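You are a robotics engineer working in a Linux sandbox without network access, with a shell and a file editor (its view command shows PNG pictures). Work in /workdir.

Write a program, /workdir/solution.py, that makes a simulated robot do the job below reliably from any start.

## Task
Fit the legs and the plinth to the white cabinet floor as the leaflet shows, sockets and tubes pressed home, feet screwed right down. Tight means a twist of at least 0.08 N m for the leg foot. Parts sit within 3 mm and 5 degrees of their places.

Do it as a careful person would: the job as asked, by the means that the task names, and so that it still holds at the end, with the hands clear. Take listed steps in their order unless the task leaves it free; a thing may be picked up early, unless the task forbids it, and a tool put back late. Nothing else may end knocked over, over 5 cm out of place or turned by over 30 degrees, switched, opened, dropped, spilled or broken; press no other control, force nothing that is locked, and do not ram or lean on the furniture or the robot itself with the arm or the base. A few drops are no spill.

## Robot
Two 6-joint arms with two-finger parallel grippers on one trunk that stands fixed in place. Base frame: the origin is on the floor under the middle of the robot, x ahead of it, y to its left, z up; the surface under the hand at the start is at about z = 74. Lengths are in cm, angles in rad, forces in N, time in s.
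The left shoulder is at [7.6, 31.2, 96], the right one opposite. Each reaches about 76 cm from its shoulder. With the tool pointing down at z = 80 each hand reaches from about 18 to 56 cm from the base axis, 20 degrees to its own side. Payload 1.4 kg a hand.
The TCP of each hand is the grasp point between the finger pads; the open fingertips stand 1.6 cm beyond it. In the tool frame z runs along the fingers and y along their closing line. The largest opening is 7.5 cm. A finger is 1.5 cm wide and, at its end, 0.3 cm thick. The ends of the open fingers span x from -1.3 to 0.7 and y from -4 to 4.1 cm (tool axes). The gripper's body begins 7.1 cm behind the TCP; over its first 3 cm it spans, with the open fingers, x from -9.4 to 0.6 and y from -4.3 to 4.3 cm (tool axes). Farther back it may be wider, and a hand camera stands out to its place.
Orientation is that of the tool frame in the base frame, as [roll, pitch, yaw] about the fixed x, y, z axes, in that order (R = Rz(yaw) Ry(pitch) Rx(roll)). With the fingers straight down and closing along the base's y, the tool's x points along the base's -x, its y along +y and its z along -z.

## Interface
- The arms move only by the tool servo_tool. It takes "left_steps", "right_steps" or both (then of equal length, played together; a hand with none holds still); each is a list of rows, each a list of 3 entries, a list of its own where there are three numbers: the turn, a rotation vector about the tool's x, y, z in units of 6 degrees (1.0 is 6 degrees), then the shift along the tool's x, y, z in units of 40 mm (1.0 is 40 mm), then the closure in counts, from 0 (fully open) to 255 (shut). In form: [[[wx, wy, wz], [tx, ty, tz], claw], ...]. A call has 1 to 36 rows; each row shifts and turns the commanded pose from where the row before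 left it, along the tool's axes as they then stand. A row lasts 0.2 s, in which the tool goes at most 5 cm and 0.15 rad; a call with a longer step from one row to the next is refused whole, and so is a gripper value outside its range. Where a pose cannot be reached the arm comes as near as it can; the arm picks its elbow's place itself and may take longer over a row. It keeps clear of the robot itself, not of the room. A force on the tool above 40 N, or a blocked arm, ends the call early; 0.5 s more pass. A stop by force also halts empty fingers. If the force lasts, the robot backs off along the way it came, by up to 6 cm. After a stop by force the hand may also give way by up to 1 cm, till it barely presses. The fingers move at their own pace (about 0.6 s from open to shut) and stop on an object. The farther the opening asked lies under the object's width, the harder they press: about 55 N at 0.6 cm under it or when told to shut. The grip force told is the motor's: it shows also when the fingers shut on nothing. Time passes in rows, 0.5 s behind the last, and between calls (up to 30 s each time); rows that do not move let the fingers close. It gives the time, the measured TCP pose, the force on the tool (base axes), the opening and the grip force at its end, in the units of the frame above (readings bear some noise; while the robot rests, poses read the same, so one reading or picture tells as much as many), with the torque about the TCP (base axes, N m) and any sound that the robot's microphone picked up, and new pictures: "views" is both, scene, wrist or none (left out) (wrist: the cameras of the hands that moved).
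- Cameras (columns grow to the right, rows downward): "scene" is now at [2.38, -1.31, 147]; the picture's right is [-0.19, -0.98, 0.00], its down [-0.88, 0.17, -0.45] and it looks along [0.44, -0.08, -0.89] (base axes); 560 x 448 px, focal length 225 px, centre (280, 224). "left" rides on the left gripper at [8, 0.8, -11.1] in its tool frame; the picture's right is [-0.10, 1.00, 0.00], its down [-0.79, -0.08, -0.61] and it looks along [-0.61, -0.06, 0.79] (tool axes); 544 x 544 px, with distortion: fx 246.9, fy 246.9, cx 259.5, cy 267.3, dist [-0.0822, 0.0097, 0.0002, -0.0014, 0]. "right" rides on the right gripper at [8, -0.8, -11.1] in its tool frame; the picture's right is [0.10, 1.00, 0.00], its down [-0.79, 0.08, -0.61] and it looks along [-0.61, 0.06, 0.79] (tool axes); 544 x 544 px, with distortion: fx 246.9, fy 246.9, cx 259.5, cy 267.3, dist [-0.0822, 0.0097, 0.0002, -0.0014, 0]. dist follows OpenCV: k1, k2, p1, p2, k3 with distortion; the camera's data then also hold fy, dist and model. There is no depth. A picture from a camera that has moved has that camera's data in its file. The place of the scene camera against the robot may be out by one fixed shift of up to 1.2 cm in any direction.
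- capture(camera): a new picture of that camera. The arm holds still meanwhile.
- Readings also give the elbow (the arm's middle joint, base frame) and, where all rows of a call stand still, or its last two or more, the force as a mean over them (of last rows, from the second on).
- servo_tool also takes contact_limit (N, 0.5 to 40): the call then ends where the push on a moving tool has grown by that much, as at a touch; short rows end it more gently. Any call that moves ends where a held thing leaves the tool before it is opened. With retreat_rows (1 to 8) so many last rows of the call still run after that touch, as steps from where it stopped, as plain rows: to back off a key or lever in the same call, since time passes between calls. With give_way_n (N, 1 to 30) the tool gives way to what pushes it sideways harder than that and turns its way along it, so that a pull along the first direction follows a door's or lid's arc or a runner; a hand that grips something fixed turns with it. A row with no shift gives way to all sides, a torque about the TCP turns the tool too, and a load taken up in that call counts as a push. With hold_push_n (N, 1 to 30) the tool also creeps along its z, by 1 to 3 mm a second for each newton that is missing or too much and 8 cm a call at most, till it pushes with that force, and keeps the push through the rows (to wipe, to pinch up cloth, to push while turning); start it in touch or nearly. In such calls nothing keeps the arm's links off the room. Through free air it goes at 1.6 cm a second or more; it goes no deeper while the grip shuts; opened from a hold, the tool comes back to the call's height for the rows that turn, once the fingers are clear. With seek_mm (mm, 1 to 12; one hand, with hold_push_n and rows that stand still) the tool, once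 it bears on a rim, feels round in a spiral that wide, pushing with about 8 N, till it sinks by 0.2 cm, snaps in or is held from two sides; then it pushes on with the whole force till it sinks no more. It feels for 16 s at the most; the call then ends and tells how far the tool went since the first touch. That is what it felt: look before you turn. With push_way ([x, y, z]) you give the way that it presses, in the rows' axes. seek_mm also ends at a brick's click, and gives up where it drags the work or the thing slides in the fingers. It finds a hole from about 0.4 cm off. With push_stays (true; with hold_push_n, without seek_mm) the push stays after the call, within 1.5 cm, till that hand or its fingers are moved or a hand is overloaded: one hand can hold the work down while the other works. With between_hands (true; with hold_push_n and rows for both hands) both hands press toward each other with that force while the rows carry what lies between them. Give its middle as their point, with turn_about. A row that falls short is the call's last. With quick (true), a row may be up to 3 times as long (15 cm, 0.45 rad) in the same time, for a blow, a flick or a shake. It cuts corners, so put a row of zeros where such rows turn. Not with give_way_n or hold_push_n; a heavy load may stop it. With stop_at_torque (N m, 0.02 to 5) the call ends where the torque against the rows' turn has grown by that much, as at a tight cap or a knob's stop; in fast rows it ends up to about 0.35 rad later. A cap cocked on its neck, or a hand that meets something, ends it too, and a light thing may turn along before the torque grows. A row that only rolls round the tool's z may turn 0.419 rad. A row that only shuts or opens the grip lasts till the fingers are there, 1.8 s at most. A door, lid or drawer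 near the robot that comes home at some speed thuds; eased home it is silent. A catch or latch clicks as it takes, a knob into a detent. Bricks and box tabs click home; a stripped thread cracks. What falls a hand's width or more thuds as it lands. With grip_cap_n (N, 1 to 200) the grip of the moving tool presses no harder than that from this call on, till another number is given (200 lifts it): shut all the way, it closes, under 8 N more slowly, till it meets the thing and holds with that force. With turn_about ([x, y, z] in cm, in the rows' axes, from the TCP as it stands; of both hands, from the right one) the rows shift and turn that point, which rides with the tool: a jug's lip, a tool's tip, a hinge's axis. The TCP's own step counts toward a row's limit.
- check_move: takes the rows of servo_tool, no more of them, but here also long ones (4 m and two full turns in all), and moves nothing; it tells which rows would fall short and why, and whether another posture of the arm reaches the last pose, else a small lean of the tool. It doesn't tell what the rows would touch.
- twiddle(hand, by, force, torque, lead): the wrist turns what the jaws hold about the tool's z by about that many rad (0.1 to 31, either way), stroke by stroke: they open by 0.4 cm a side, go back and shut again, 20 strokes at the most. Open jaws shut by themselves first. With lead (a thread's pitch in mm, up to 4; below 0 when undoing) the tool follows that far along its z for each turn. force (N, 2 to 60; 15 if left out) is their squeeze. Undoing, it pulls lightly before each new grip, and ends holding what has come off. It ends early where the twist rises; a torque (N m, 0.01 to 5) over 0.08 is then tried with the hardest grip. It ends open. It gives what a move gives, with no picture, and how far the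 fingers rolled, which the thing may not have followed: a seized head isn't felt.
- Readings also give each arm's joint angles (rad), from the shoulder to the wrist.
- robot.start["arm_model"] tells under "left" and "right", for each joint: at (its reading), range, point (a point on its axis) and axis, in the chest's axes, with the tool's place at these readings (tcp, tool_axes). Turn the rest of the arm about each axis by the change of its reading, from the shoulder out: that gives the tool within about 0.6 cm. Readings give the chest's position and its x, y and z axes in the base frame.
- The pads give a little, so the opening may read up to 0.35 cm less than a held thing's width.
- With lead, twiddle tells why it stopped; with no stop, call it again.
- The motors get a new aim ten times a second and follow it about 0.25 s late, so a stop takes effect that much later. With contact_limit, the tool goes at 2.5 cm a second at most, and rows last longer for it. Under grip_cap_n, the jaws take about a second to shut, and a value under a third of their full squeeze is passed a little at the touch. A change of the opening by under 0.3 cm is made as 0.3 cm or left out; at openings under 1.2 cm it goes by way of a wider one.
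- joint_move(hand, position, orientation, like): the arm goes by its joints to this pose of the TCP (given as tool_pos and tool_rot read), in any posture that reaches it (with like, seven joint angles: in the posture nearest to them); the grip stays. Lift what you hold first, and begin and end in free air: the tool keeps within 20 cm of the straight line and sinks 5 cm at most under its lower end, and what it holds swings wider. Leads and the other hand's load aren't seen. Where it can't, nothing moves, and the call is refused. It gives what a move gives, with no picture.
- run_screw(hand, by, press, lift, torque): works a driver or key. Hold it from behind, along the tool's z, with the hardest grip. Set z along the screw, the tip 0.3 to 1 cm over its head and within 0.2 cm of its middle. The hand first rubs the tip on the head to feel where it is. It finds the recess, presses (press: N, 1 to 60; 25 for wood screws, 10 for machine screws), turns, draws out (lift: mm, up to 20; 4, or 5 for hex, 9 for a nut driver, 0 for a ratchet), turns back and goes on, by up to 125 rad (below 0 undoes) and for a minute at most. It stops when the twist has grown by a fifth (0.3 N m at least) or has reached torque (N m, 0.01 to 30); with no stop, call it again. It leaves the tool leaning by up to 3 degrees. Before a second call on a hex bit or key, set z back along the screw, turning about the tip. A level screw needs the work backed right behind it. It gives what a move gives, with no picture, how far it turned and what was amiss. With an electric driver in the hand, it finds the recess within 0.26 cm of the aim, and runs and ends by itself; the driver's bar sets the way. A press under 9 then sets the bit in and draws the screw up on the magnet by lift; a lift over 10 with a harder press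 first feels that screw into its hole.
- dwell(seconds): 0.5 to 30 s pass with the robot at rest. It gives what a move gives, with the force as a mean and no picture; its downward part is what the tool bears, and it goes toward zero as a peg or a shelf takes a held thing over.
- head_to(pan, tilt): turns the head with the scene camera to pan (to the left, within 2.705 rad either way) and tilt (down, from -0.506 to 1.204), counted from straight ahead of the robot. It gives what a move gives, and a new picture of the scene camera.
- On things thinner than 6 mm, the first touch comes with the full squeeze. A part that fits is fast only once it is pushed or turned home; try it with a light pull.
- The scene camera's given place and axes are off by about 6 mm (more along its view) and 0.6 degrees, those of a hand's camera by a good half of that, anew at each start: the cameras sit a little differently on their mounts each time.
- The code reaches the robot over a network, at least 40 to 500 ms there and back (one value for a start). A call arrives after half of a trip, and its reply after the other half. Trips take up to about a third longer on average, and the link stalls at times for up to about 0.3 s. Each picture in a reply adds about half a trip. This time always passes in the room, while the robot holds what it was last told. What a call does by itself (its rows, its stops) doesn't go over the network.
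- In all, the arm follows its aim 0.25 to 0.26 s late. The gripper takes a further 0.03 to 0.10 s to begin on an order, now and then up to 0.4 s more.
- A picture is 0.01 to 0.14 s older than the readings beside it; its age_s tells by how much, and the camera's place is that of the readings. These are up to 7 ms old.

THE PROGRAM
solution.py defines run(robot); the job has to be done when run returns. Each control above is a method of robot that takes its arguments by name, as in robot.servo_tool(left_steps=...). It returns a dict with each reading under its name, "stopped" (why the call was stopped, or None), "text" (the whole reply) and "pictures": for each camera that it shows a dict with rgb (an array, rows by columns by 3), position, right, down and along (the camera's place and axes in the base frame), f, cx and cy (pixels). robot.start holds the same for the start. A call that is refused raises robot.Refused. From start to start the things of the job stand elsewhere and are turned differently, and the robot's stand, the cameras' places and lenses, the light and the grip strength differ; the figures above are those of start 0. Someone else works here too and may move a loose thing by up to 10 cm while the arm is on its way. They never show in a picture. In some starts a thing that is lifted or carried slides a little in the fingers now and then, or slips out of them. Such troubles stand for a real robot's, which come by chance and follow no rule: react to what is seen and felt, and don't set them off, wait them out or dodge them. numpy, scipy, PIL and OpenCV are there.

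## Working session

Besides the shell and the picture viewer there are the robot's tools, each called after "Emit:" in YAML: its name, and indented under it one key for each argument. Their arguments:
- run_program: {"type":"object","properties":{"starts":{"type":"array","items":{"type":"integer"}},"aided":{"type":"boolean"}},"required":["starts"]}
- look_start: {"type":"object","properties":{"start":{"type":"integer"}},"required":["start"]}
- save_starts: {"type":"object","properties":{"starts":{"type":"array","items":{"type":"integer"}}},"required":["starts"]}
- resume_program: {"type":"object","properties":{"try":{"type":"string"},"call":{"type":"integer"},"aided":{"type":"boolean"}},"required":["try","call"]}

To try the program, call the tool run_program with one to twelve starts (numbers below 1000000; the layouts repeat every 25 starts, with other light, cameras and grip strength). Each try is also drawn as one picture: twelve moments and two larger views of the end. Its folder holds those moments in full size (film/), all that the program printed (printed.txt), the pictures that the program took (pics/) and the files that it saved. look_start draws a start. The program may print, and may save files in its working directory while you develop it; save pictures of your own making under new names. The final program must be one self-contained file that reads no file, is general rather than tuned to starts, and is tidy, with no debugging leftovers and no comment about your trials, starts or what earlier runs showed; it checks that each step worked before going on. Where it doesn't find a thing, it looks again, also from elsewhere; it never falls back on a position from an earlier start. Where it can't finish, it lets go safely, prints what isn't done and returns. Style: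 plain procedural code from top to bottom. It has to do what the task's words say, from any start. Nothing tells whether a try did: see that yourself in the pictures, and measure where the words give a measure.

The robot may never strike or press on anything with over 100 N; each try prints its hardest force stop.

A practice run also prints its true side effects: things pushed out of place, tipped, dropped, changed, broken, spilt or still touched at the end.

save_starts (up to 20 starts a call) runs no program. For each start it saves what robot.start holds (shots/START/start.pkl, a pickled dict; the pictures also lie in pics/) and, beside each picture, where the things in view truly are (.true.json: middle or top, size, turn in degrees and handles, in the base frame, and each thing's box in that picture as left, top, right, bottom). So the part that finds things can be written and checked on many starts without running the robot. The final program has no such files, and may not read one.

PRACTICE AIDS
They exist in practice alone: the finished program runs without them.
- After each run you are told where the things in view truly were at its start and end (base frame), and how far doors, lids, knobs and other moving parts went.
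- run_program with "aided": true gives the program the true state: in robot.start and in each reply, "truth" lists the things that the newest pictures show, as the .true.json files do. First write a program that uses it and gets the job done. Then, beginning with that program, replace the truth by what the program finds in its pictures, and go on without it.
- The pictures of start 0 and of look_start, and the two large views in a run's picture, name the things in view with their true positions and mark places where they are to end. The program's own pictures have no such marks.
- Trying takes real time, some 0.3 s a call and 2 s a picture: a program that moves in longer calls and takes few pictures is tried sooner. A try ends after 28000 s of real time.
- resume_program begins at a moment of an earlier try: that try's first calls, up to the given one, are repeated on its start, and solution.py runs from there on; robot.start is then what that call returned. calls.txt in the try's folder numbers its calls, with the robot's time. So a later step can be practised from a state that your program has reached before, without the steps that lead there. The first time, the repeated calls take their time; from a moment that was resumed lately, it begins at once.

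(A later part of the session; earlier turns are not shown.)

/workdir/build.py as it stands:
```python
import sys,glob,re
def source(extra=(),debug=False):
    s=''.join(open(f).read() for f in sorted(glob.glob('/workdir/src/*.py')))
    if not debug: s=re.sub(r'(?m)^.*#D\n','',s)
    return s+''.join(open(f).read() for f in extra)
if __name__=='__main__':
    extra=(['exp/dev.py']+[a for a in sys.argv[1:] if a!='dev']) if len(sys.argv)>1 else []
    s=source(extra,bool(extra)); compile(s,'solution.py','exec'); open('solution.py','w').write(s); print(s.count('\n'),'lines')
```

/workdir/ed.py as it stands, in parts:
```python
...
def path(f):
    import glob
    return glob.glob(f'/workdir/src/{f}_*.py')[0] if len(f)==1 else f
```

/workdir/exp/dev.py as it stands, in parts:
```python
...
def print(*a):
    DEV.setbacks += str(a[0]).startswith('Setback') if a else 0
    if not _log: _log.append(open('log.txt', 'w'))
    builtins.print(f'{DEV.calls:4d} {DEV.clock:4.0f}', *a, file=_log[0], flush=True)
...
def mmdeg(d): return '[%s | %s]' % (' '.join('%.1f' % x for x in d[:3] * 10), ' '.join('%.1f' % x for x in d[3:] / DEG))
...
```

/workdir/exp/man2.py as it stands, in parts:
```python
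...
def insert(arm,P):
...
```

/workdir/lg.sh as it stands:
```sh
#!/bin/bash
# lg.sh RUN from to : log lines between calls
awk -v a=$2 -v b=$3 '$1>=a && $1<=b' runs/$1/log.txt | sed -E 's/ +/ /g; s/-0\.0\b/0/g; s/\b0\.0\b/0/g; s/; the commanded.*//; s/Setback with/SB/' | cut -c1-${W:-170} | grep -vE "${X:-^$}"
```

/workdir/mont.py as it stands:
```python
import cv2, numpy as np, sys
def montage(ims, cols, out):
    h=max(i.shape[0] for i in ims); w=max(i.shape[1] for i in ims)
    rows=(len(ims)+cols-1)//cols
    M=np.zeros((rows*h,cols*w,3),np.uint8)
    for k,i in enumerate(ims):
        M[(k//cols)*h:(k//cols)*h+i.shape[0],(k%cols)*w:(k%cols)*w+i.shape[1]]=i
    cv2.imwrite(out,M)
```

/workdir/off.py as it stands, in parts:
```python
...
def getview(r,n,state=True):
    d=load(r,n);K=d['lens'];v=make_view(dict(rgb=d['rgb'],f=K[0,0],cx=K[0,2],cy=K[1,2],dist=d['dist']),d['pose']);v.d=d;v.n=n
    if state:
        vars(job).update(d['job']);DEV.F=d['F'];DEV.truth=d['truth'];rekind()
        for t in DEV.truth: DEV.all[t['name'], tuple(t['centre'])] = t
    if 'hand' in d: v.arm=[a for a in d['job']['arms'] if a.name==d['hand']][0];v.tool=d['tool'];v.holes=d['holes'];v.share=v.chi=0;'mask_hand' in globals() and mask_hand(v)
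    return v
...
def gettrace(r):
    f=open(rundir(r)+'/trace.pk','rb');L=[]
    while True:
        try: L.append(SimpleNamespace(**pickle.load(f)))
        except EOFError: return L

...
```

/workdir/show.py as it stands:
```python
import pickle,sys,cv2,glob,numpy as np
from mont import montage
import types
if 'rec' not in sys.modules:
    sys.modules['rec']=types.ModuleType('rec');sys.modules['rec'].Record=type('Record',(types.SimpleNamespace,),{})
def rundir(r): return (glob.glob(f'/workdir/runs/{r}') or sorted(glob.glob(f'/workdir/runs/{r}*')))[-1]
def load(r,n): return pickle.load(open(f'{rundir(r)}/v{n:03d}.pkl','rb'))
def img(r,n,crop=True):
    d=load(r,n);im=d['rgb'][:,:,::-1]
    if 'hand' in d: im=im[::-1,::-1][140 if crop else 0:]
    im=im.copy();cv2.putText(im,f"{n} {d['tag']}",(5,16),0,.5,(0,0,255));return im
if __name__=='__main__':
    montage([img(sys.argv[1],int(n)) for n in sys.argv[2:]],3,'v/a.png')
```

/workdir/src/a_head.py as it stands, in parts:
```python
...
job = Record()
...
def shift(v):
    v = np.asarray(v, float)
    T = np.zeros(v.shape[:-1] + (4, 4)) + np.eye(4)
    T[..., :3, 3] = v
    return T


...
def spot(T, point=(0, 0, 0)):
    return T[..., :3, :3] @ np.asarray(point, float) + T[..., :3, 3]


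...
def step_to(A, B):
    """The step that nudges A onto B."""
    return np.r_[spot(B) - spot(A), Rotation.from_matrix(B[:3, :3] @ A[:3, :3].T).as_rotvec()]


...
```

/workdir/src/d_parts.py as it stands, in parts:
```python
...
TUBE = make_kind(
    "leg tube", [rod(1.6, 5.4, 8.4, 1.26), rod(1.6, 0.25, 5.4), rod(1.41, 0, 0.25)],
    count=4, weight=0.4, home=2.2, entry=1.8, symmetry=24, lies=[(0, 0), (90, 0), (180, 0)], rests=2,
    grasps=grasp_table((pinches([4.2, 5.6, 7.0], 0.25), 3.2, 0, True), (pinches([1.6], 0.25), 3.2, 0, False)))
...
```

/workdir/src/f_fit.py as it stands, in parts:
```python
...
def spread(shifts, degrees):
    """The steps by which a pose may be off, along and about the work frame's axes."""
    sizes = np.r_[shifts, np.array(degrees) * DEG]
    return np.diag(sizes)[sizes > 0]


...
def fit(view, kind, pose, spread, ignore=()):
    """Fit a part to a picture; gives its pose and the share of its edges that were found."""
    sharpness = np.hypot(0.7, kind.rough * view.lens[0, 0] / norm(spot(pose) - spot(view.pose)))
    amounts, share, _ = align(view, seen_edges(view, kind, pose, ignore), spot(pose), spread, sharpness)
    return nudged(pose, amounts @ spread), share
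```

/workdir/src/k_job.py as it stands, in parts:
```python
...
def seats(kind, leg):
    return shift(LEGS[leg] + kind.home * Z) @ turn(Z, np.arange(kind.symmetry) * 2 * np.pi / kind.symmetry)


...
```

```bash
cd /workdir && ls runs/033_start14 | grep -v "^v[0-9]" ; sed -n '/^CLIP/,/^BLOCK/p' src/d_parts.py | head -40; python3 - <<'EOF'
import glob,pickle,sys
sys.argv=['x']
from off import *
for d in sorted(glob.glob('runs/0[23]*')):
    try: L=open(d+'/log.txt',errors='ignore').read()
    except: continue
    if 'All parts are fitted' not in L: continue
    T={}
    for f in sorted(glob.glob(d+'/v*.pkl'))[-2:]:
        v=pickle.load(open(f,'rb'))
        for t in v['truth']: T[t['name'],tuple(np.round(t['centre']))]=t
    F=v['F']
    P=[t for t in T.values() if t['name']=='plinth board']
    S=[np.array(t['centre'])-F for t in T.values() if t['name'] in('leg socket','leg tube','plinth clip')]
    fy=np.mean([s[1]-10.5*np.sign(s[1]) for s in S])
    last=[l for l in L.split('\n') if 'see v' in l][-1]
    builtins.print(d[5:], (np.array(P[0]['centre'])-F).round(2), P[0]['yaw'],P[0]['tilt'],'floor y %.2f'%fy, 'est',last.split('seat')[1][:18])
EOF
```

```text
calls.txt
film
film.png
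log.txt
mouth.txt
pics
printed.txt
solution.py
trace.pk
CLIP = make_kind(
    "plinth clip", [rod(2.05, 0, 1.6, 1.65), box((1.9, 3.05), (-0.9, 0.9), (0, 0.4)),
                    box((3.05, 3.35), (-1.3, 1.3), (0, 3.4))],
    count=2, weight=0.1, home=4.0, entry=6.6, symmetry=1,
    lies=[(0, 0), (90, 0), (90, 76), (90, -76), (161, 0)], rests=1,
    grasps=grasp_table((pinches([1.25], 0), 4.1, 0, True),
                       (shift(3.2 * X) @ turn(Z, 90 * DEG) @ pinches([2.7], 0, sides=2), 0.3, 3, False)))
FOOT = make_kind(
    "leg foot", [rod(0.75, 0, 0.25), rod(1.0, 0.25, 2.2), rod(2.3, 2.2, 3.4)], rough=0.06,
    count=4, weight=0.3, home=8.4, entry=2.2, symmetry=24, lies=[(58, 0), (0, 0), (180, 0), (90, 0)], rests=2,
    grasps=grasp_table((pinches([2.8], 0.6), 4.7, 0, True), (pinches([3.1], 0), 4.7, 3, True)))
PLINTH = make_kind(
    "plinth board", [box((0, 1.6), (-15, 15), (0, 9.8))]
    + [box((-0.7, 0), (y - 2.05, y + 2.05), (3.0, 5.2)) for y in (-10.5, 10.5)], gap=0.4,
    count=1, weight=3.0, home=1.8, entry=2.65, symmetry=1, lies=[(0, 0)], rests=0, grasps=grasp_table(*edge_grips()))
SMALL_PARTS = [SOCKET, TUBE, CLIP, FOOT]
END_FOR_END = shift(TUBE.height * Z) @ turn(X, np.pi)

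FLOOR = make_kind("cabinet floor", [box((-13, 13), (-15, 15), (0, FLOOR_TOP))], gap=2)
FLOOR_FACE = make_kind("floor's upper face", [box((-13, 13), (-15, 15), (FLOOR_TOP, FLOOR_TOP))], gap=0.8)
STOPS = make_kind("floor's stops", [box((9 * x, 15 * x), (11 * y, 17 * y), (0, 1.2))
                                    for x in (-1, 1) for y in (-1, 1)], gap=2)
BLOCK = make_kind("block", [[x, y, 1.5, 3, 3, 1.5, 0, 1.2] for x in (-4, 4) for y in (-4, 4)]
028_start0 [ 9.  -0.1  6.7] -90.0 0 floor y -0.01 est  [1.6 1.0 -0.6 | 0
028_start1 [ 9.1 -0.1  6.7] -90.0 0 floor y 0.00 est  [1.8 1.1 -1.5 | 0
028_start16 [9.  0.1 6.7] -91.0 0 floor y 0.06 est  [0.8 -0.5 -0.3 | 
028_start18 [9.  0.  6.7] -91.0 0 floor y 0.00 est  [1.3 0.1 -0.5 | 0
028_start3 [9.  0.2 6.7] -90.0 0 floor y 0.00 est  [1.2 2.1 -1.1 | 0
029_start10 [9.  0.1 6.7] -90.0 0 floor y -0.01 est  [0.7 1.3 -0.6 | 0
029_start13 [9.1 0.  6.7] -90.0 0 floor y 0.00 est  [1.2 -0.1 -0.5 | 
029_start2 [9.  0.1 6.7] -90.0 0 floor y 0.02 est  [1.2 0.3 -0.2 | 0
029_start22 [ 9.  -0.2  6.7] -90.0 0 floor y 0.00 est  [-0.3 -0.4 -0.6 |
029_start4 [9.1 0.1 6.7] -90.0 0 floor y 0.00 est  [1.2 0.8 -0.7 | 0
032_start11 [8.9 0.1 6.7] -90.0 0 floor y 0.00 est  [-0.4 1.0 -0.5 | 
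032_start15 [ 9.  -0.1  6.7] -90.0 0 floor y -0.02 est  [0.8 -2.3 -0.7 | 
032_start19 [8.9 0.1 6.7] -90.0 0 floor y 0.01 est  [-0.0 -0.0 -0.0 |
032_start21 [ 9.1 -0.1  6.7] -90.0 0 floor y -0.10 est  [1.2 0.7 -0.5 | 0
032_start23 [9.1 0.2 6.7] -90.0 0 floor y 0.00 est  [0.9 1.3 -0.6 | 0
032_start5 [ 9.  -0.1  6.7] -90.0 0 floor y 0.00 est  [1.0 -0.1 -0.5 | 
032_start6 [9.  0.  6.7] -91.0 0 floor y -0.02 est  [0.9 1.0 -0.3 | 0
032_start8 [9.1 0.1 6.7] -90.0 0 floor y 0.00 est  [1.7 0.2 -0.5 | -
033_start12 [9.1 0.  6.7] -90.0 0 floor y 0.00 est  [1.4 0.1 -0.2 | -
033_start14 [ 9.1 -0.3  6.7] -90.0 1 floor y -0.03 est  [1.7 -0.9 -0.3 | 
033_start17 [ 9.1 -0.2  6.7] -90.0 0 floor y 0.00 est  [1.2 -1.9 -0.3 | 
033_start20 [ 9.1 -0.2  6.7] -90.0 0 floor y -0.01 est  [1.8 -1.5 -0.5 | 
033_start24 [9.  0.  6.7] -90.0 0 floor y 0.00 est  [0.8 -0.8 -0.4 | 
033_start36 [9.1 0.  6.7] -90.0 0 floor y -0.01 est  [1.1 -0.5 -0.3 | 
033_start48 [ 8.9 -0.1  6.7] -90.0 0 floor y -0.01 est  [0.5 0.4 -0.6 | 0
033_start9 [9.1 0.1 6.7] -90.0 0 floor y 0.00 est  [0.8 2.1 -0.0 | 0
```

```bash
cd /workdir && cat off.py | head -60; python3 show.py 033_start14 147 148
```

```text
import build,pickle,json,time,sys,glob
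from show import load,rundir,img,montage
import builtins
exec(build.source(['exp/dev.py'],True));print=builtins.print
job.bench=[];np.set_printoptions(precision=2,suppress=True,linewidth=200)
def getview(r,n,state=True):
    d=load(r,n);K=d['lens'];v=make_view(dict(rgb=d['rgb'],f=K[0,0],cx=K[0,2],cy=K[1,2],dist=d['dist']),d['pose']);v.d=d;v.n=n
    if state:
        vars(job).update(d['job']);DEV.F=d['F'];DEV.truth=d['truth'];rekind()
        for t in DEV.truth: DEV.all[t['name'], tuple(t['centre'])] = t
    if 'hand' in d: v.arm=[a for a in d['job']['arms'] if a.name==d['hand']][0];v.tool=d['tool'];v.holes=d['holes'];v.share=v.chi=0;'mask_hand' in globals() and mask_hand(v)
    return v
def zoom(v,c,half=3.5,N=400,gamma=.7):
    o=spot(v.pose);z=unit(np.array(c,float)-o);x=unit(np.cross(z,Z+1e-3*X));y=np.cross(z,x)
    w=SimpleNamespace(pose=frame(x,y,z,o),dist=np.zeros(5));f=N/2/half*norm(c-o);w.lens=np.array([[f,0,N/2],[0,f,N/2],[0,0,1]])
    g=(np.arange(N)-N/2)/f;P=o+10*(z+g[None,:,None]*x+g[:,None,None]*y)
    im=cv2.remap(v.rgb,project(v,P).astype(np.float32),None,cv2.INTER_CUBIC);lo,hi=np.percentile(im,[.5,99.9])
    w.im=np.ascontiguousarray((np.clip((im-lo*.9)/(hi-lo*.9),0,1)**gamma*255).astype(np.uint8)[:,:,::-1]);return w
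def dots(w,P,col=(0,0,255)):
    for u in project(w,np.array(P,float).reshape(-1,3)): cv2.circle(w.im,tuple((np.clip(u,-1e4,1e4)*16).astype(int).tolist()),12,col,-1,cv2.LINE_AA,4)
def ortho(v,z,x0,x1,y0,y1,ppc,grid=5):
    xs=np.arange(x1,x0,-1/ppc);ys=np.arange(y1,y0,-1/ppc)
    im=sample(v.rgb,project(v,plane_grid(xs,ys,z)));im=np.ascontiguousarray(((im/255).clip(0,1)**.75*255).astype(np.uint8)[:,:,::-1])
    for x in np.arange(np.ceil(x0/grid)*grid,x1,grid):
        cv2.putText(im,'%g'%x,(0,int((x1-x)*ppc)+4),0,.35,(255,0,0))
        for y in np.arange(np.ceil(y0/grid)*grid,y1,grid): cv2.circle(im,(int(round((y1-y)*ppc)),int(round((x1-x)*ppc))),1,(0,0,255),-1)
    for y in np.arange(np.ceil(y0/grid)*grid,y1,grid): cv2.putText(im,'%g'%y,(int((y1-y)*ppc)-10,10),0,.35,(255,0,0))
    return im

def draw(w,kind,T,col=(0,0,255)): dots(w,apply(T,outline(kind,spot(inv(T),spot(w.pose)))[:,:3]),col)

def gettrace(r):
    f=open(rundir(r)+'/trace.pk','rb');L=[]
    while True:
        try: L.append(SimpleNamespace(**pickle.load(f)))
        except EOFError: return L

def alltraces(pat):
    for d in sorted(glob.glob(f'/workdir/runs/{pat}/trace.pk')):
        f=open(d,'rb');T=[]
        while True:
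            try: T.append(SimpleNamespace(**pickle.load(f)))
            except Exception: break
        yield d.split('/')[-2],T

def desync(t):
    J=joint_rates(t.motor); tau=-(np.array(t.force)@J[:3]/100+np.array(t.moment)@J[3:])
    return t.commands[-1]-t.motor-tau/STIFFNESS
```

View /workdir/v/a.png

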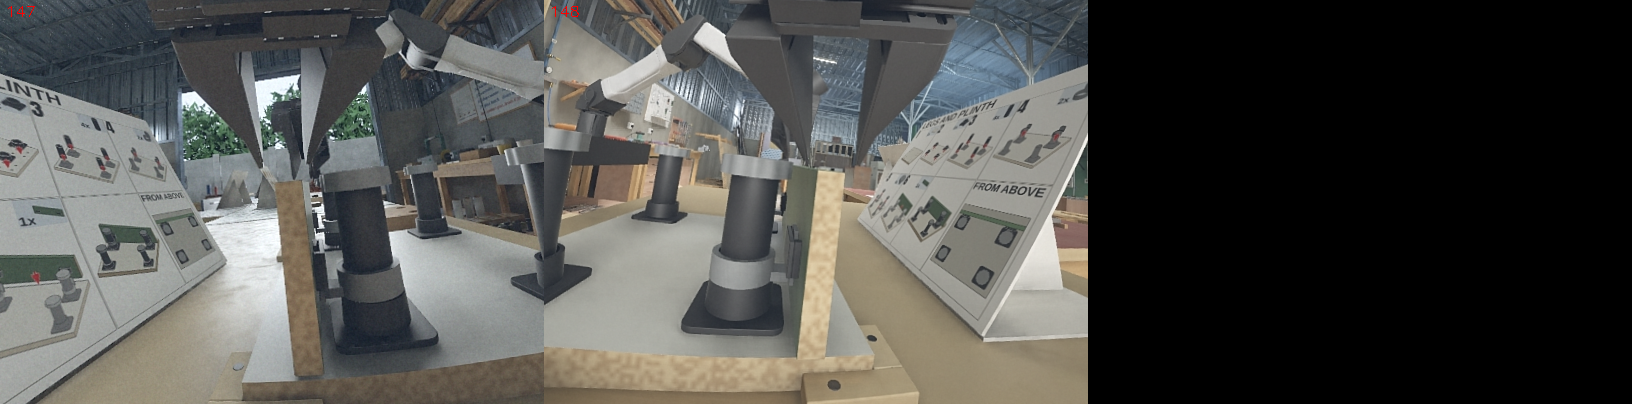

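```bash
cd /workdir && W=150 ./lg.sh 033_start14 225 275 | tail -42; echo; W=150 ./lg.sh 033_start9 236 256
```

```text
 225 596 in hand v50 cal 0 0.81 2 0.85 0.84 0.85 ('[0.4 0.4 -0.5 | 0.4 0 0]', '<0.3 0.6 -0.9 y172 t0/0>')
 225 596 hover slant 55 v50 q [-0.99 0.52 0.29 0.08 0.77 -0.72]
 228 602 land [0. 0.] [0.7 0.2] [0.5 -0.3 -11.6 | -0.3 0.1 0.2] 
 229 603 10N [0.6 -2.1 2.6 | -0.4 0.2 -0.3] 12.9 3.08
 230 604 16N [0 -2.5 1.8 | -0.1 0.2 -0.4] 16.5 3.08
 231 605 20N [-1.2 -2.6 0.4 | 0 0.2 -0.4] snap 21.0 3.08
 234 610 SET leg tube 3 fast True v51 0.79 [0.4 -0.1 15.5 | 0 -0.4 0.1] <0 0 0 y172 t0/0>
 237 620 SET leg tube 3 fast False v52 0.80 [-0.1 0.1 0.3 | 0.2 0.3 0.2] <0 0 0 y172 t0/0>
 237 620 tips slant 10 mouth 3.4
 240 626 6N [-5.0 5.0 -1.7 | 2.1 0.7 -0.2] 11.8 2.57
 241 627 14N [-5.3 5.2 -1.4 | 0.4 -0.3 -0.2] 12.9 2.57
 242 629 20N [-5.4 5.2 -1.2 | 0.5 -0.3 -0.2] 17.7 2.57
 243 630 25N [-6.5 6.0 -2.2 | 0.7 -0.1 -0.3] 21.1 2.57
 244 631 29N [-6.8 6.2 -2.9 | 0.2 -0.3 -0.3] 26.3 2.57
 245 632 32N [-7.7 7.1 -6.8 | 0.6 0.1 -0.2] 26.8 2.57
 247 636 SET leg tube 3 fast False v53 0.81 [0.1 0.1 -0.4 | 0.3 -0.1 0.1] <0 0 0 y172 t0/0>
 247 636 SB leg tube 4: the leg tube has not gone home
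 252 648 SET leg tube 3 fast False v54 0.86 [0 0.2 -1.0 | 0.1 0.1 0] <0 0 0 y172 t0/0>
 252 648 tips slant 5 mouth 0.5
 256 656 6N [-0.4 1.4 1.3 | 0.2 0.2 -0.1] 7.5 2.58
 257 658 14N [-0.7 1.0 1.4 | 0 0.2 -0.2] 13.3 2.58
 258 659 20N [-0.7 0.6 1.4 | 0 0.1 -0.2] 18.9 2.58
 259 660 25N [-1.5 1.5 -0.2 | 0.1 0.3 -0.2] 25.2 2.58
 260 661 29N [-2.5 0.9 0 | 0 0.1 -0.3] 27.8 2.58
 261 662 32N [-3.6 1.5 -4.4 | 0.1 0.3 -0.2] 28.7 2.57
 263 666 SET leg tube 3 fast False v55 0.83 [-0.1 0.2 -0.7 | 0 0.2 0] <0 0 0 y172 t0/0>
 263 666 SB leg tube 4: the leg tube has not gone home
 268 675 SET leg tube 3 fast False v56 0.87 [0.2 -0.3 -1.7 | 0.3 0.5 -0.1] <0 0 0 y172 t0/0>
 268 675 tips slant -15 mouth 3.4
 271 681 6N [-1.5 2.1 1.0 | 0.3 0.3 0] 7.9 2.58
 272 682 14N [-1.6 1.4 1.3 | -0.2 -0.2 -0.1] 12.0 2.58
 273 684 20N [-2.1 1.3 0.6 | -0.1 -0.1 -0.2] 19.9 2.58
 274 685 25N [-3.6 1.5 -0.4 | 0 0.1 -0.3] 23.8 2.58
 275 686 29N [-3.4 1.9 -1.4 | 0.1 0.2 -0.1] 26.0 2.58

 238 650 tips slant 0 mouth 0
 248 676 STOP 4 stopped in row 4 (right hand): the force on the tool passed its limit at 42 N (the readings are from after the stop)
 249 677 SB plinth clip 1: a move was stopped in row 4 (right hand): the force on the tool passed its limit at 42 N (the readings are from after the s
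 254 684 tips slant -15 mouth 0
```

```bash
cd /workdir && W=130 ./lg.sh 033_start17 205 262 | grep -av " [0-9]*N \[.*2\.5[0-9]$" | tail -32; echo; W=150 ./lg.sh 033_start9 225 238; python3 - <<'EOF'
import sys; sys.argv=['x']
from off import *
for t in gettrace('033_start9'):
    if 237<=t.call<=250: print(t.call,round(t.t),t.hand,spot(t.tool).round(2),t.force,t.opening,len(t.commands),t.by[-3:],t.motor.round(2))
EOF
```

```text
 205 634 in hand v45 cal 0 0.72 9 0.40 0.62 0.61 ('[0.1 0.8 -5.0 | -0.8 1.1 -0.7]', '<0.9 1.7 0.5 y106 t2/2>')
 205 634 hover slant 54 v45 q [-0.99 0.92 -0.39 0.08 -0.07 -0.01]
 208 641 land [0. 0.] [0.1 0.5] [-1.1 1.6 -14.7 | 0.4 0.3 -0.2] 
 209 643 10N [-1.1 0.2 3.6 | 0.2 0.1 -0.3] 12.8 3.02
 210 644 16N [-2.4 0.2 2.5 | 0.3 0.1 -0.3] 17.1 3.02
 211 646 20N [-1.7 1.9 -0.2 | 0.2 0.6 0.2] snap 19.9 3.02
 214 653 SET leg tube 2 fast True v46 0.61 [0.3 -0.7 19.9 | 3.8 1.8 0.3] <1.0 0 0 y106 t0/0>
 219 671 SET leg tube 2 fast False v47 0.72 [0.4 -0.1 -1.6 | -0.1 -0.2 0.1] <1.0 0 0 y106 t0/0>
 219 671 tips slant 0 mouth 3.4
 229 691 SET leg tube 2 fast False v48 0.78 [0 0 -1.6 | -0.2 0.5 0] <0 0 0 y106 t0/0>
 229 691 SB leg tube 3: the leg tube has not gone home
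 234 703 SET leg tube 2 fast False v49 0.77 [-0.2 1.1 -2.1 | 0 0.1 0.1] <0 0 0 y106 t0/0>
 234 703 tips slant 0 mouth 3.4
 244 723 SET leg tube 2 fast False v50 0.75 [-0.1 0.9 -1.9 | -0.2 0 0.1] <0 0 0 y106 t0/0>
 244 723 SB leg tube 3: the leg tube has not gone home
 249 737 SET leg tube 2 fast False v51 0.67 [0.1 0 -0.1 | 0.3 0 0] <0 0 0 y106 t0/0>
 249 737 tips slant 0 mouth 3.4
 259 757 SET leg tube 2 fast True v52 0.72 [0 0.1 -1.7 | 0.8 0.3 0] <0 0 0 y106 t0/0>
 259 757 take leg tube [10. 22. 2.] left slant 25 moves 2 cost 21
 262 770 close v53 0.68 cover 0.87 cal 0 0.75 1 [1.0 1.2 -0.1 | 0 0 0] <0 0.2 -0.1 y160 t90/90>

 227 630 in hand v52 cal 0 0.82 3 0.69 0.69 0.69 ('[-0.5 0.3 -0.1 | -0.2 -0.5 -0.7]', '<0.7 -0.6 -0.4 y-92 t0/0>')
 227 630 hover slant 5 v52 q [ 0.1 0.81 -0.47 1.36 0.02 0.31]
 230 635 land [0. 0.] [ 0.3 -0.1] [1.5 -0.3 -13.0 | -0.2 0.1 0.1] 
 232 640 7N [1.1 -0.1 32.1 | 1.0 -0.8 -0.4] 22.6 3.87
 235 645 SET plinth clip 0 fast True v53 0.62 [-0.9 0 3.8 | 0.3 -0.4 2.2] <0.5 0 0 y-88 t0/0>
 238 650 tips slant 0 mouth 0
237 649 right [  5.08 -10.61  15.48] [9.8, 0.3, -1.6] 5.38 7 ['travel', 'follow', 'follow_together'] [ 0.15  0.71 -0.37  1.27 -0.01 -0.08]
238 650 right [  5.07 -10.6   15.48] [11.5, 0.3, 0.8] 3.48 2 ['press_home', 'set_fingers', 'send'] [ 0.15  0.71 -0.37  1.27 -0.01 -0.08]
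239 654 right [  5.33 -10.86  12.04] [3.6, -0.5, 20.0] 3.46 18 ['land', 'follow', 'follow_together'] [ 0.15  0.72 -0.24  1.11 -0.02 -0.09]
240 656 right [  5.06 -10.87  11.41] [6.6, -2.2, 33.3] 3.46 4 ['press_home', 'land', 'send'] [ 0.15  0.72 -0.23  1.1  -0.01 -0.09]
241 659 right [  5.35 -10.85  12.  ] [-1.4, -4.0, 20.6] 3.46 14 ['land', 'follow', 'follow_together'] [ 0.15  0.71 -0.24  1.11 -0.02 -0.09]
242 661 right [  5.04 -10.83  11.4 ] [5.8, -4.6, 36.1] 3.43 4 ['press_home', 'land', 'send'] [ 0.15  0.73 -0.23  1.1  -0.01 -0.08]
243 664 right [  5.21 -10.83  11.91] [6.9, -3.4, 23.4] 3.46 14 ['land', 'follow', 'follow_together'] [ 0.15  0.71 -0.23  1.1  -0.01 -0.08]
244 666 right [  5.05 -10.85  11.4 ] [2.7, -6.2, 36.7] 3.43 4 ['press_home', 'land', 'send'] [ 0.15  0.72 -0.23  1.1  -0.02 -0.08]
245 669 right [  5.29 -10.84  11.96] [4.3, -3.9, 23.6] 3.43 14 ['land', 'follow', 'follow_together'] [ 0.16  0.71 -0.23  1.1  -0.03 -0.08]
246 670 right [  5.02 -10.76  11.43] [2.7, -6.3, 37.0] 3.41 4 ['press_home', 'land', 'send'] [ 0.16  0.72 -0.23  1.1  -0.03 -0.07]
247 674 right [  5.22 -10.77  11.92] [3.6, -5.0, 25.5] 3.43 15 ['land', 'follow', 'follow_together'] [ 0.16  0.71 -0.23  1.1  -0.03 -0.08]
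248 676 right [  5.36 -10.92  12.18] [1.2, 0.7, 4.8] 3.48 4 ['press_home', 'land', 'send'] [ 0.16  0.71 -0.24  1.1  -0.05 -0.07]
250 678 right [  5.39 -11.11  12.22] [-0.6, -1.1, 0.8] 4.47 3 ['free_hands', 'set_fingers', 'send'] [ 0.16  0.71 -0.24  1.11 -0.06 -0.08]
```

```bash
cd /workdir && cat > /tmp/t.py <<'EOF'
import sys; sys.argv=['x']; sys.path.insert(0,'/workdir')
from off import *
for r,n,leg in [('033_start14',51,3),('033_start17',46,2)]:
    v=getview(r,n); thing=job.things[-1]; seat=seats(TUBE,leg)[0]
    print(r,thing.kind.name,spot(thing.pose),thing.fast, spot(v.pose))
    for h in np.arange(0,TUBE.entry,.6):
        p,s=fit(v,TUBE,shift(h*Z)@seat,spread([.07,.07,.3],[1.5,1.5,4]),[thing]); print('  ',h,round(s,2),mmdeg(step_to(seat,p)))
EOF
python3 /tmp/t.py; sed -n '/^def set_fingers/,/^def /p;/^def land/,$p' src/c_motion.py src/b_arm.py
```

```text
033_start14 leg tube [-8.53 10.48  2.16] True [-23.19  11.26  11.95]
   0.0 0.78 [0.1 0.1 -0.1 | 0.3 0.3 0.0]
   0.6 0.76 [-0.1 -0.1 6.6 | 0.1 1.9 -0.0]
   1.2 0.79 [0.4 -0.1 15.5 | 0.0 -0.4 0.1]
033_start17 leg tube [ -8.63 -10.24   2.14] True [-14.98   1.63  13.83]
   0.0 0.57 [0.5 -0.6 -1.2 | 2.1 0.7 0.3]
   0.6 0.54 [0.1 -0.8 0.4 | 0.9 0.6 0.2]
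   1.2 0.62 [0.4 -0.7 19.9 | 3.9 1.7 0.4]
def land(arm, goal, beyond=0.0, height=1.2):
    """Come down exactly on a tool pose from a height, and aim this far beyond it.

    The hand halts half way, with every joint on its way there, to see how far they lag.
    """
    q, above = posture(arm, shift(np.outer([0, height], Z)) @ goal, 0)
    if np.isnan(q + above).any():
        raise Setback("a pose is out of reach")
    way = np.where(q < above, -1, 1)
    run_up = way * np.maximum(RUN_UP - abs(q - above), 0)
    approach = q - np.outer([1, 0.85, 0.65, 0.5, 0.45], q - above) - np.outer([1, 0.8, 0.5, 0.33, 0.25], run_up)
    for _ in range(2):
        hop = upward_path(arm, max(goal[2, 3] + 0.85 * height - tool_pose(arm)[2, 3], 0))
        shares = eased(int(norm(spot(tool_pose(arm, hop[-1])) - spot(goal) - 0.85 * height * Z) / 0.8) + 2)
        follow(arm, np.vstack([hop[2:], hop[-1] + np.outer(shares, approach[0] - hop[-1]), approach]))
        if np.all((arm.q - q) * way < 0.15 * RUN_UP):
            break
    heights = np.r_[height / 3, height / 4, np.arange(height / 8, -beyond, -0.3), -beyond]
    path = posture(arm, shift(np.outer(heights, Z)) @ goal, -0.05)
    send(arm, path[~np.isnan(path[:, 0])] + arm.command - arm.q)


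def close_in(arm, goal):
    """Make up for what a landing fell short by, as it does far out."""
    for _ in range(2):
        if norm(spot(goal) - spot(tool_pose(arm))) > 0.3:
            print('    short', mmdeg(step_to(goal, tool_pose(arm))))  #D
            send(arm, [arm.command + 0.8 * (posture(arm, goal, 0) - arm.q)] * 2)


def swing_path(start, goal):
    poses = joint_frames(np.linspace(start, goal, 9))[:, 6]
    steps = np.array([step_to(a, b) for a, b in zip(poses, poses[1:])])
    rows = int(max(8 * norm(steps[:, :3], axis=1).max() / 4.0, 8 * norm(steps[:, 3:], axis=1).max() / 0.125,
                   abs(goal - start).max() / 0.16)) + 3
    speeds = np.minimum(np.minimum(np.arange(1, rows + 1), np.arange(rows, 0, -1) - 0.3), 3)
    return start + np.outer(np.cumsum(speeds) / speeds.sum(), goal - start)


def set_fingers(arm, opening, rows=2, picture=False):
def set_fingers(arm, opening, rows=2, picture=False):
    arm.claw = closure(opening)
    arm.claw = closure(opening)
    send(arm, [arm.command] * rows, picture)
    send(arm, [arm.command] * rows, picture)




# ---------------------------------------------------------------- the arm's model
# ---------------------------------------------------------------- the arm's model


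LINKS = np.array([[2, 0, 0], [0, 0, 26.4], [24.5, 0, 6], [7.4, 0, 0], [0, 0, 0], [16.63, 0, -4.4]])
LINKS = np.array([[2, 0, 0], [0, 0, 26.4], [24.5, 0, 6], [7.4, 0, 0], [0, 0, 0], [16.63, 0, -4.4]])
AXES = np.array([Z, Y, Y, Y, Z, X])
AXES = np.array([Z, Y, Y, Y, Z, X])
FLANGE = turn(Y, 90 * DEG)
FLANGE = turn(Y, 90 * DEG)
DOWN = turn(Y, 180 * DEG)
DOWN = turn(Y, 180 * DEG)
LOWEST = np.array([-2.0, -1.5, -1.24, -1.52, -1.5, -2.04])
LOWEST = np.array([-2.0, -1.5, -1.24, -1.52, -1.5, -2.04])
HIGHEST = np.array([2.0, 2.04, 1.46, 1.52, 1.5, 2.04])
HIGHEST = np.array([2.0, 2.04, 1.46, 1.52, 1.5, 2.04])
STIFFNESS = np.array([80, 80, 80, 10, 10, 10])                 # N m / rad
STIFFNESS = np.array([80, 80, 80, 10, 10, 10])                 # N m / rad
FRICTION = np.array([6, 8, 8, 18, 17, 14]) * 1e-3              # lag of a moving joint, rad
FRICTION = np.array([6, 8, 8, 18, 17, 14]) * 1e-3              # lag of a moving joint, rad
LOAD_FRICTION = np.array([2, 2, 2, 8, 8, 8]) * 1e-3            # and its growth, rad / N m
LOAD_FRICTION = np.array([2, 2, 2, 8, 8, 8]) * 1e-3            # and its growth, rad / N m
DAMPING = np.array([0.05, 0.05, 0.05, 0.15, 0.12, 0.1])        # s
DAMPING = np.array([0.05, 0.05, 0.05, 0.15, 0.12, 0.1])        # s
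RUN_UP = np.array([15, 12, 12, 25, 25, 25]) * 1e-3             # travel that takes up a joint's play, rad
RUN_UP = np.array([15, 12, 12, 25, 25, 25]) * 1e-3             # travel that takes up a joint's play, rad
MOST_LEAD = 0.33                                               # of a command over its joint, rad
MOST_LEAD = 0.33                                               # of a command over its joint, rad
STRETCHED = -0.85                                              # the elbow, beyond which the arm is clumsy
STRETCHED = -0.85                                              # the elbow, beyond which the arm is clumsy
MASSES = np.array([0, 1.47, 0.98, 0.47, 0.4, 0.7])
MASSES = np.array([0, 1.47, 0.98, 0.47, 0.4, 0.7])
ROW_TIME = 0.2
ROW_TIME = 0.2


# What is learnt anew in each job: joint zeros, pose of the shoulder, pose of the camera on
# What is learnt anew in each job: joint zeros, pose of the shoulder, pose of the camera on
# its mount, and the flex (per N m) and backlash of the joints.
# its mount, and the flex (per N m) and backlash of the joints.
ERROR_MEAN = np.r_[np.zeros(10), -0.9, np.zeros(7), 0, .04, .04, .35, .3, 0, .19, .09, 0, .03, .12, .06] * DEG
ERROR_MEAN = np.r_[np.zeros(10), -0.9, np.zeros(7), 0, .04, .04, .35, .3, 0, .19, .09, 0, .03, .12, .06] * DEG
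ERROR_SPREAD = np.r_[np.array([.5, .5, .5, 3, 3, 3]) * DEG, 2, 2, 1, np.array([.3, .4, 1]) * DEG, .25, .25, .25,
ERROR_SPREAD = np.r_[np.array([.5, .5, .5, 3, 3, 3]) * DEG, 2, 2, 1, np.array([.3, .4, 1]) * DEG, .25, .25, .25,
                     np.array([.3, .3, .3, .01, .01, .02, .1, .1, .01, .04, .04, .04, .04, .04, .04]) * DEG]
                     np.array([.3, .3, .3, .01, .01, .02, .1, .1, .01, .04, .04, .04, .04, .04, .04]) * DEG]
ERROR_DRIFT = np.r_[np.zeros(6), 0.02, 0.02, 0.005, np.zeros(21)]
ERROR_DRIFT = np.r_[np.zeros(6), 0.02, 0.02, 0.005, np.zeros(21)]




def joint_frames(q):
def joint_frames(q):
    """The frames of the six joints and of the tool, from the shoulder."""
    frames, T = [], np.eye(4)
    turns = turn(AXES, q)
    for j in range(6):
        frames.append(T @ turns[..., j, :, :])
        T = frames[-1] @ shift(LINKS[j])
    return np.stack(frames + [T @ FLANGE], -3)


def joint_angles(T):
    """Joint angles for tool poses given from the shoulder; nan where out of reach."""
    wrist = spot(T, [-4.4, 0, -16.63])
    swing = np.arctan2(wrist[..., 1], wrist[..., 0])
    M = turn(Z, -swing) @ T @ FLANGE.T
    pitch = np.arctan2(-M[..., 2, 0], M[..., 0, 0])
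    out = norm(wrist[..., :2], axis=-1) - 2 - 7.4 * np.cos(pitch)
    up = wrist[..., 2] + 7.4 * np.sin(pitch)
    upper, fore = norm(LINKS[1]), norm(LINKS[2])
    cosine = (out ** 2 + up ** 2 - upper ** 2 - fore ** 2) / (2 * upper * fore)
    bend = np.arccos(np.where(abs(cosine) <= 1, cosine, np.nan))
    shoulder = np.arctan2(out, up) - np.arctan2(fore * np.sin(bend), upper + fore * np.cos(bend))
    elbow = bend - np.arctan2(LINKS[2, 0], LINKS[2, 2])
    return np.stack([swing, shoulder, elbow, pitch - shoulder - elbow,
                     np.arcsin(np.clip(M[..., 1, 0], -1, 1)),
                     np.arctan2(-M[..., 1, 2], M[..., 1, 1])], -1)


def joint_rates(q, point=(0, 0, 0)):
    """How a point of the tool shifts, and the tool turns, with each joint (6 x 6)."""
    frames = joint_frames(q)
    axes = np.einsum("jab,jb->ja", frames[:6, :3, :3], AXES)
    return np.c_[np.cross(axes, spot(frames[6], point) - spot(frames[:6])), axes].T


def weight_torque(q):
    frames = joint_frames(q)
    origins = spot(frames)
    middles = (origins[:6] + origins[1:]) / 2
    middles[4:] = origins[4] + np.outer([2, 8], frames[6, :3, 2])
    axes = np.einsum("jab,jb->ja", frames[:6, :3, :3], AXES)
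    levers = np.array([MASSES[j:] @ (middles[j:] - origins[j]) for j in range(6)])
    return np.sum(np.cross(levers, -0.0981 * Z) * axes, 1)


def shoulder_pose(arm, errors=None):
    return nudged(arm.shoulder, (arm.errors if errors is None else errors)[6:12])


def tool_pose(arm, q=None):
    return shoulder_pose(arm) @ joint_frames(arm.q if q is None else q)[..., 6, :, :]


def posture(arm, T, margin=0.05):
    """The arm's true joint angles for tool poses; nan where it can't take them."""
    q = joint_angles(inv(shoulder_pose(arm)) @ T)
    motor = q - arm.errors[:6]
    within = np.all((motor > LOWEST + margin) & (motor < HIGHEST - margin), -1)
    return np.where(within[..., None], q, np.nan)


def true_angles(arm, errors):
    torque = weight_torque(arm.motor) - arm.effort
    drag = 0.35 * arm.way + 0.65 * np.tanh((arm.command - arm.motor) / 0.005)
    return arm.motor + errors[:6] + errors[18:24] * torque - errors[24:] * drag


def camera_pose(arm, errors):
    tool = shoulder_pose(arm, errors) @ joint_frames(true_angles(arm, errors))[6]
    return tool @ nudged(arm.mount, errors[12:18])


def read_pose(reply, hand):
    T = shift(reply[hand + "_tool_pos"])
    T[:3, :3] = Rotation.from_euler("xyz", reply[hand + "_tool_rot"]).as_matrix()
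    return T


def given_camera(picture):
    return frame(picture["right"], picture["down"], picture["along"], picture["position"])


def read_arm(arm, reply):
    """Take over a reply's readings; the tool's pose is told more finely than the joints."""
    a = reply[arm.name + "_joint angles"]
    motor = np.array([-arm.side * a[0], a[1], a[3] - np.pi / 2, a[4],
                      arm.side * (a[5] - np.pi / 2), -arm.side * a[6]])
    weights = np.array([100, 100, 100, 2000, 2000, 2000])
    miss = step_to(joint_frames(motor)[6], inv(arm.root) @ read_pose(reply, arm.name)) * weights
    rates = joint_rates(motor) * weights[:, None]
    motor += np.linalg.solve(rates.T @ rates + 1e6 * np.eye(6), rates.T @ miss)
    if arm.motor is not None:
        arm.way = np.clip(arm.way + (motor - arm.motor) / 0.0025, -1, 1)
    arm.motor = motor
    arm.q = true_angles(arm, arm.errors)
    arm.opening = reply[arm.name + "_gripper_width"]
    arm.reply = reply


def make_arm(name, side):
    start = job.robot.start
    arm = Record(
        name=name, side=side, root=shift([6, 30 * side, 96]), shoulder=shift([6, 30 * side, 96]),
        mount=inv(read_pose(start, name)) @ given_camera(start["pictures"][name]),
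        errors=ERROR_MEAN.copy(), doubt=np.diag(ERROR_SPREAD ** 2), lag=np.zeros((2, 6)),
        motor=None, command=0, way=np.zeros(6), effort=np.zeros(6), thrust=0, claw=0,
        load=None, grip=None, width=0, shunned=[])
    read_arm(arm, start)
    arm.command = arm.motor.copy()
    arm.q = true_angles(arm, arm.errors)
    return arm
```

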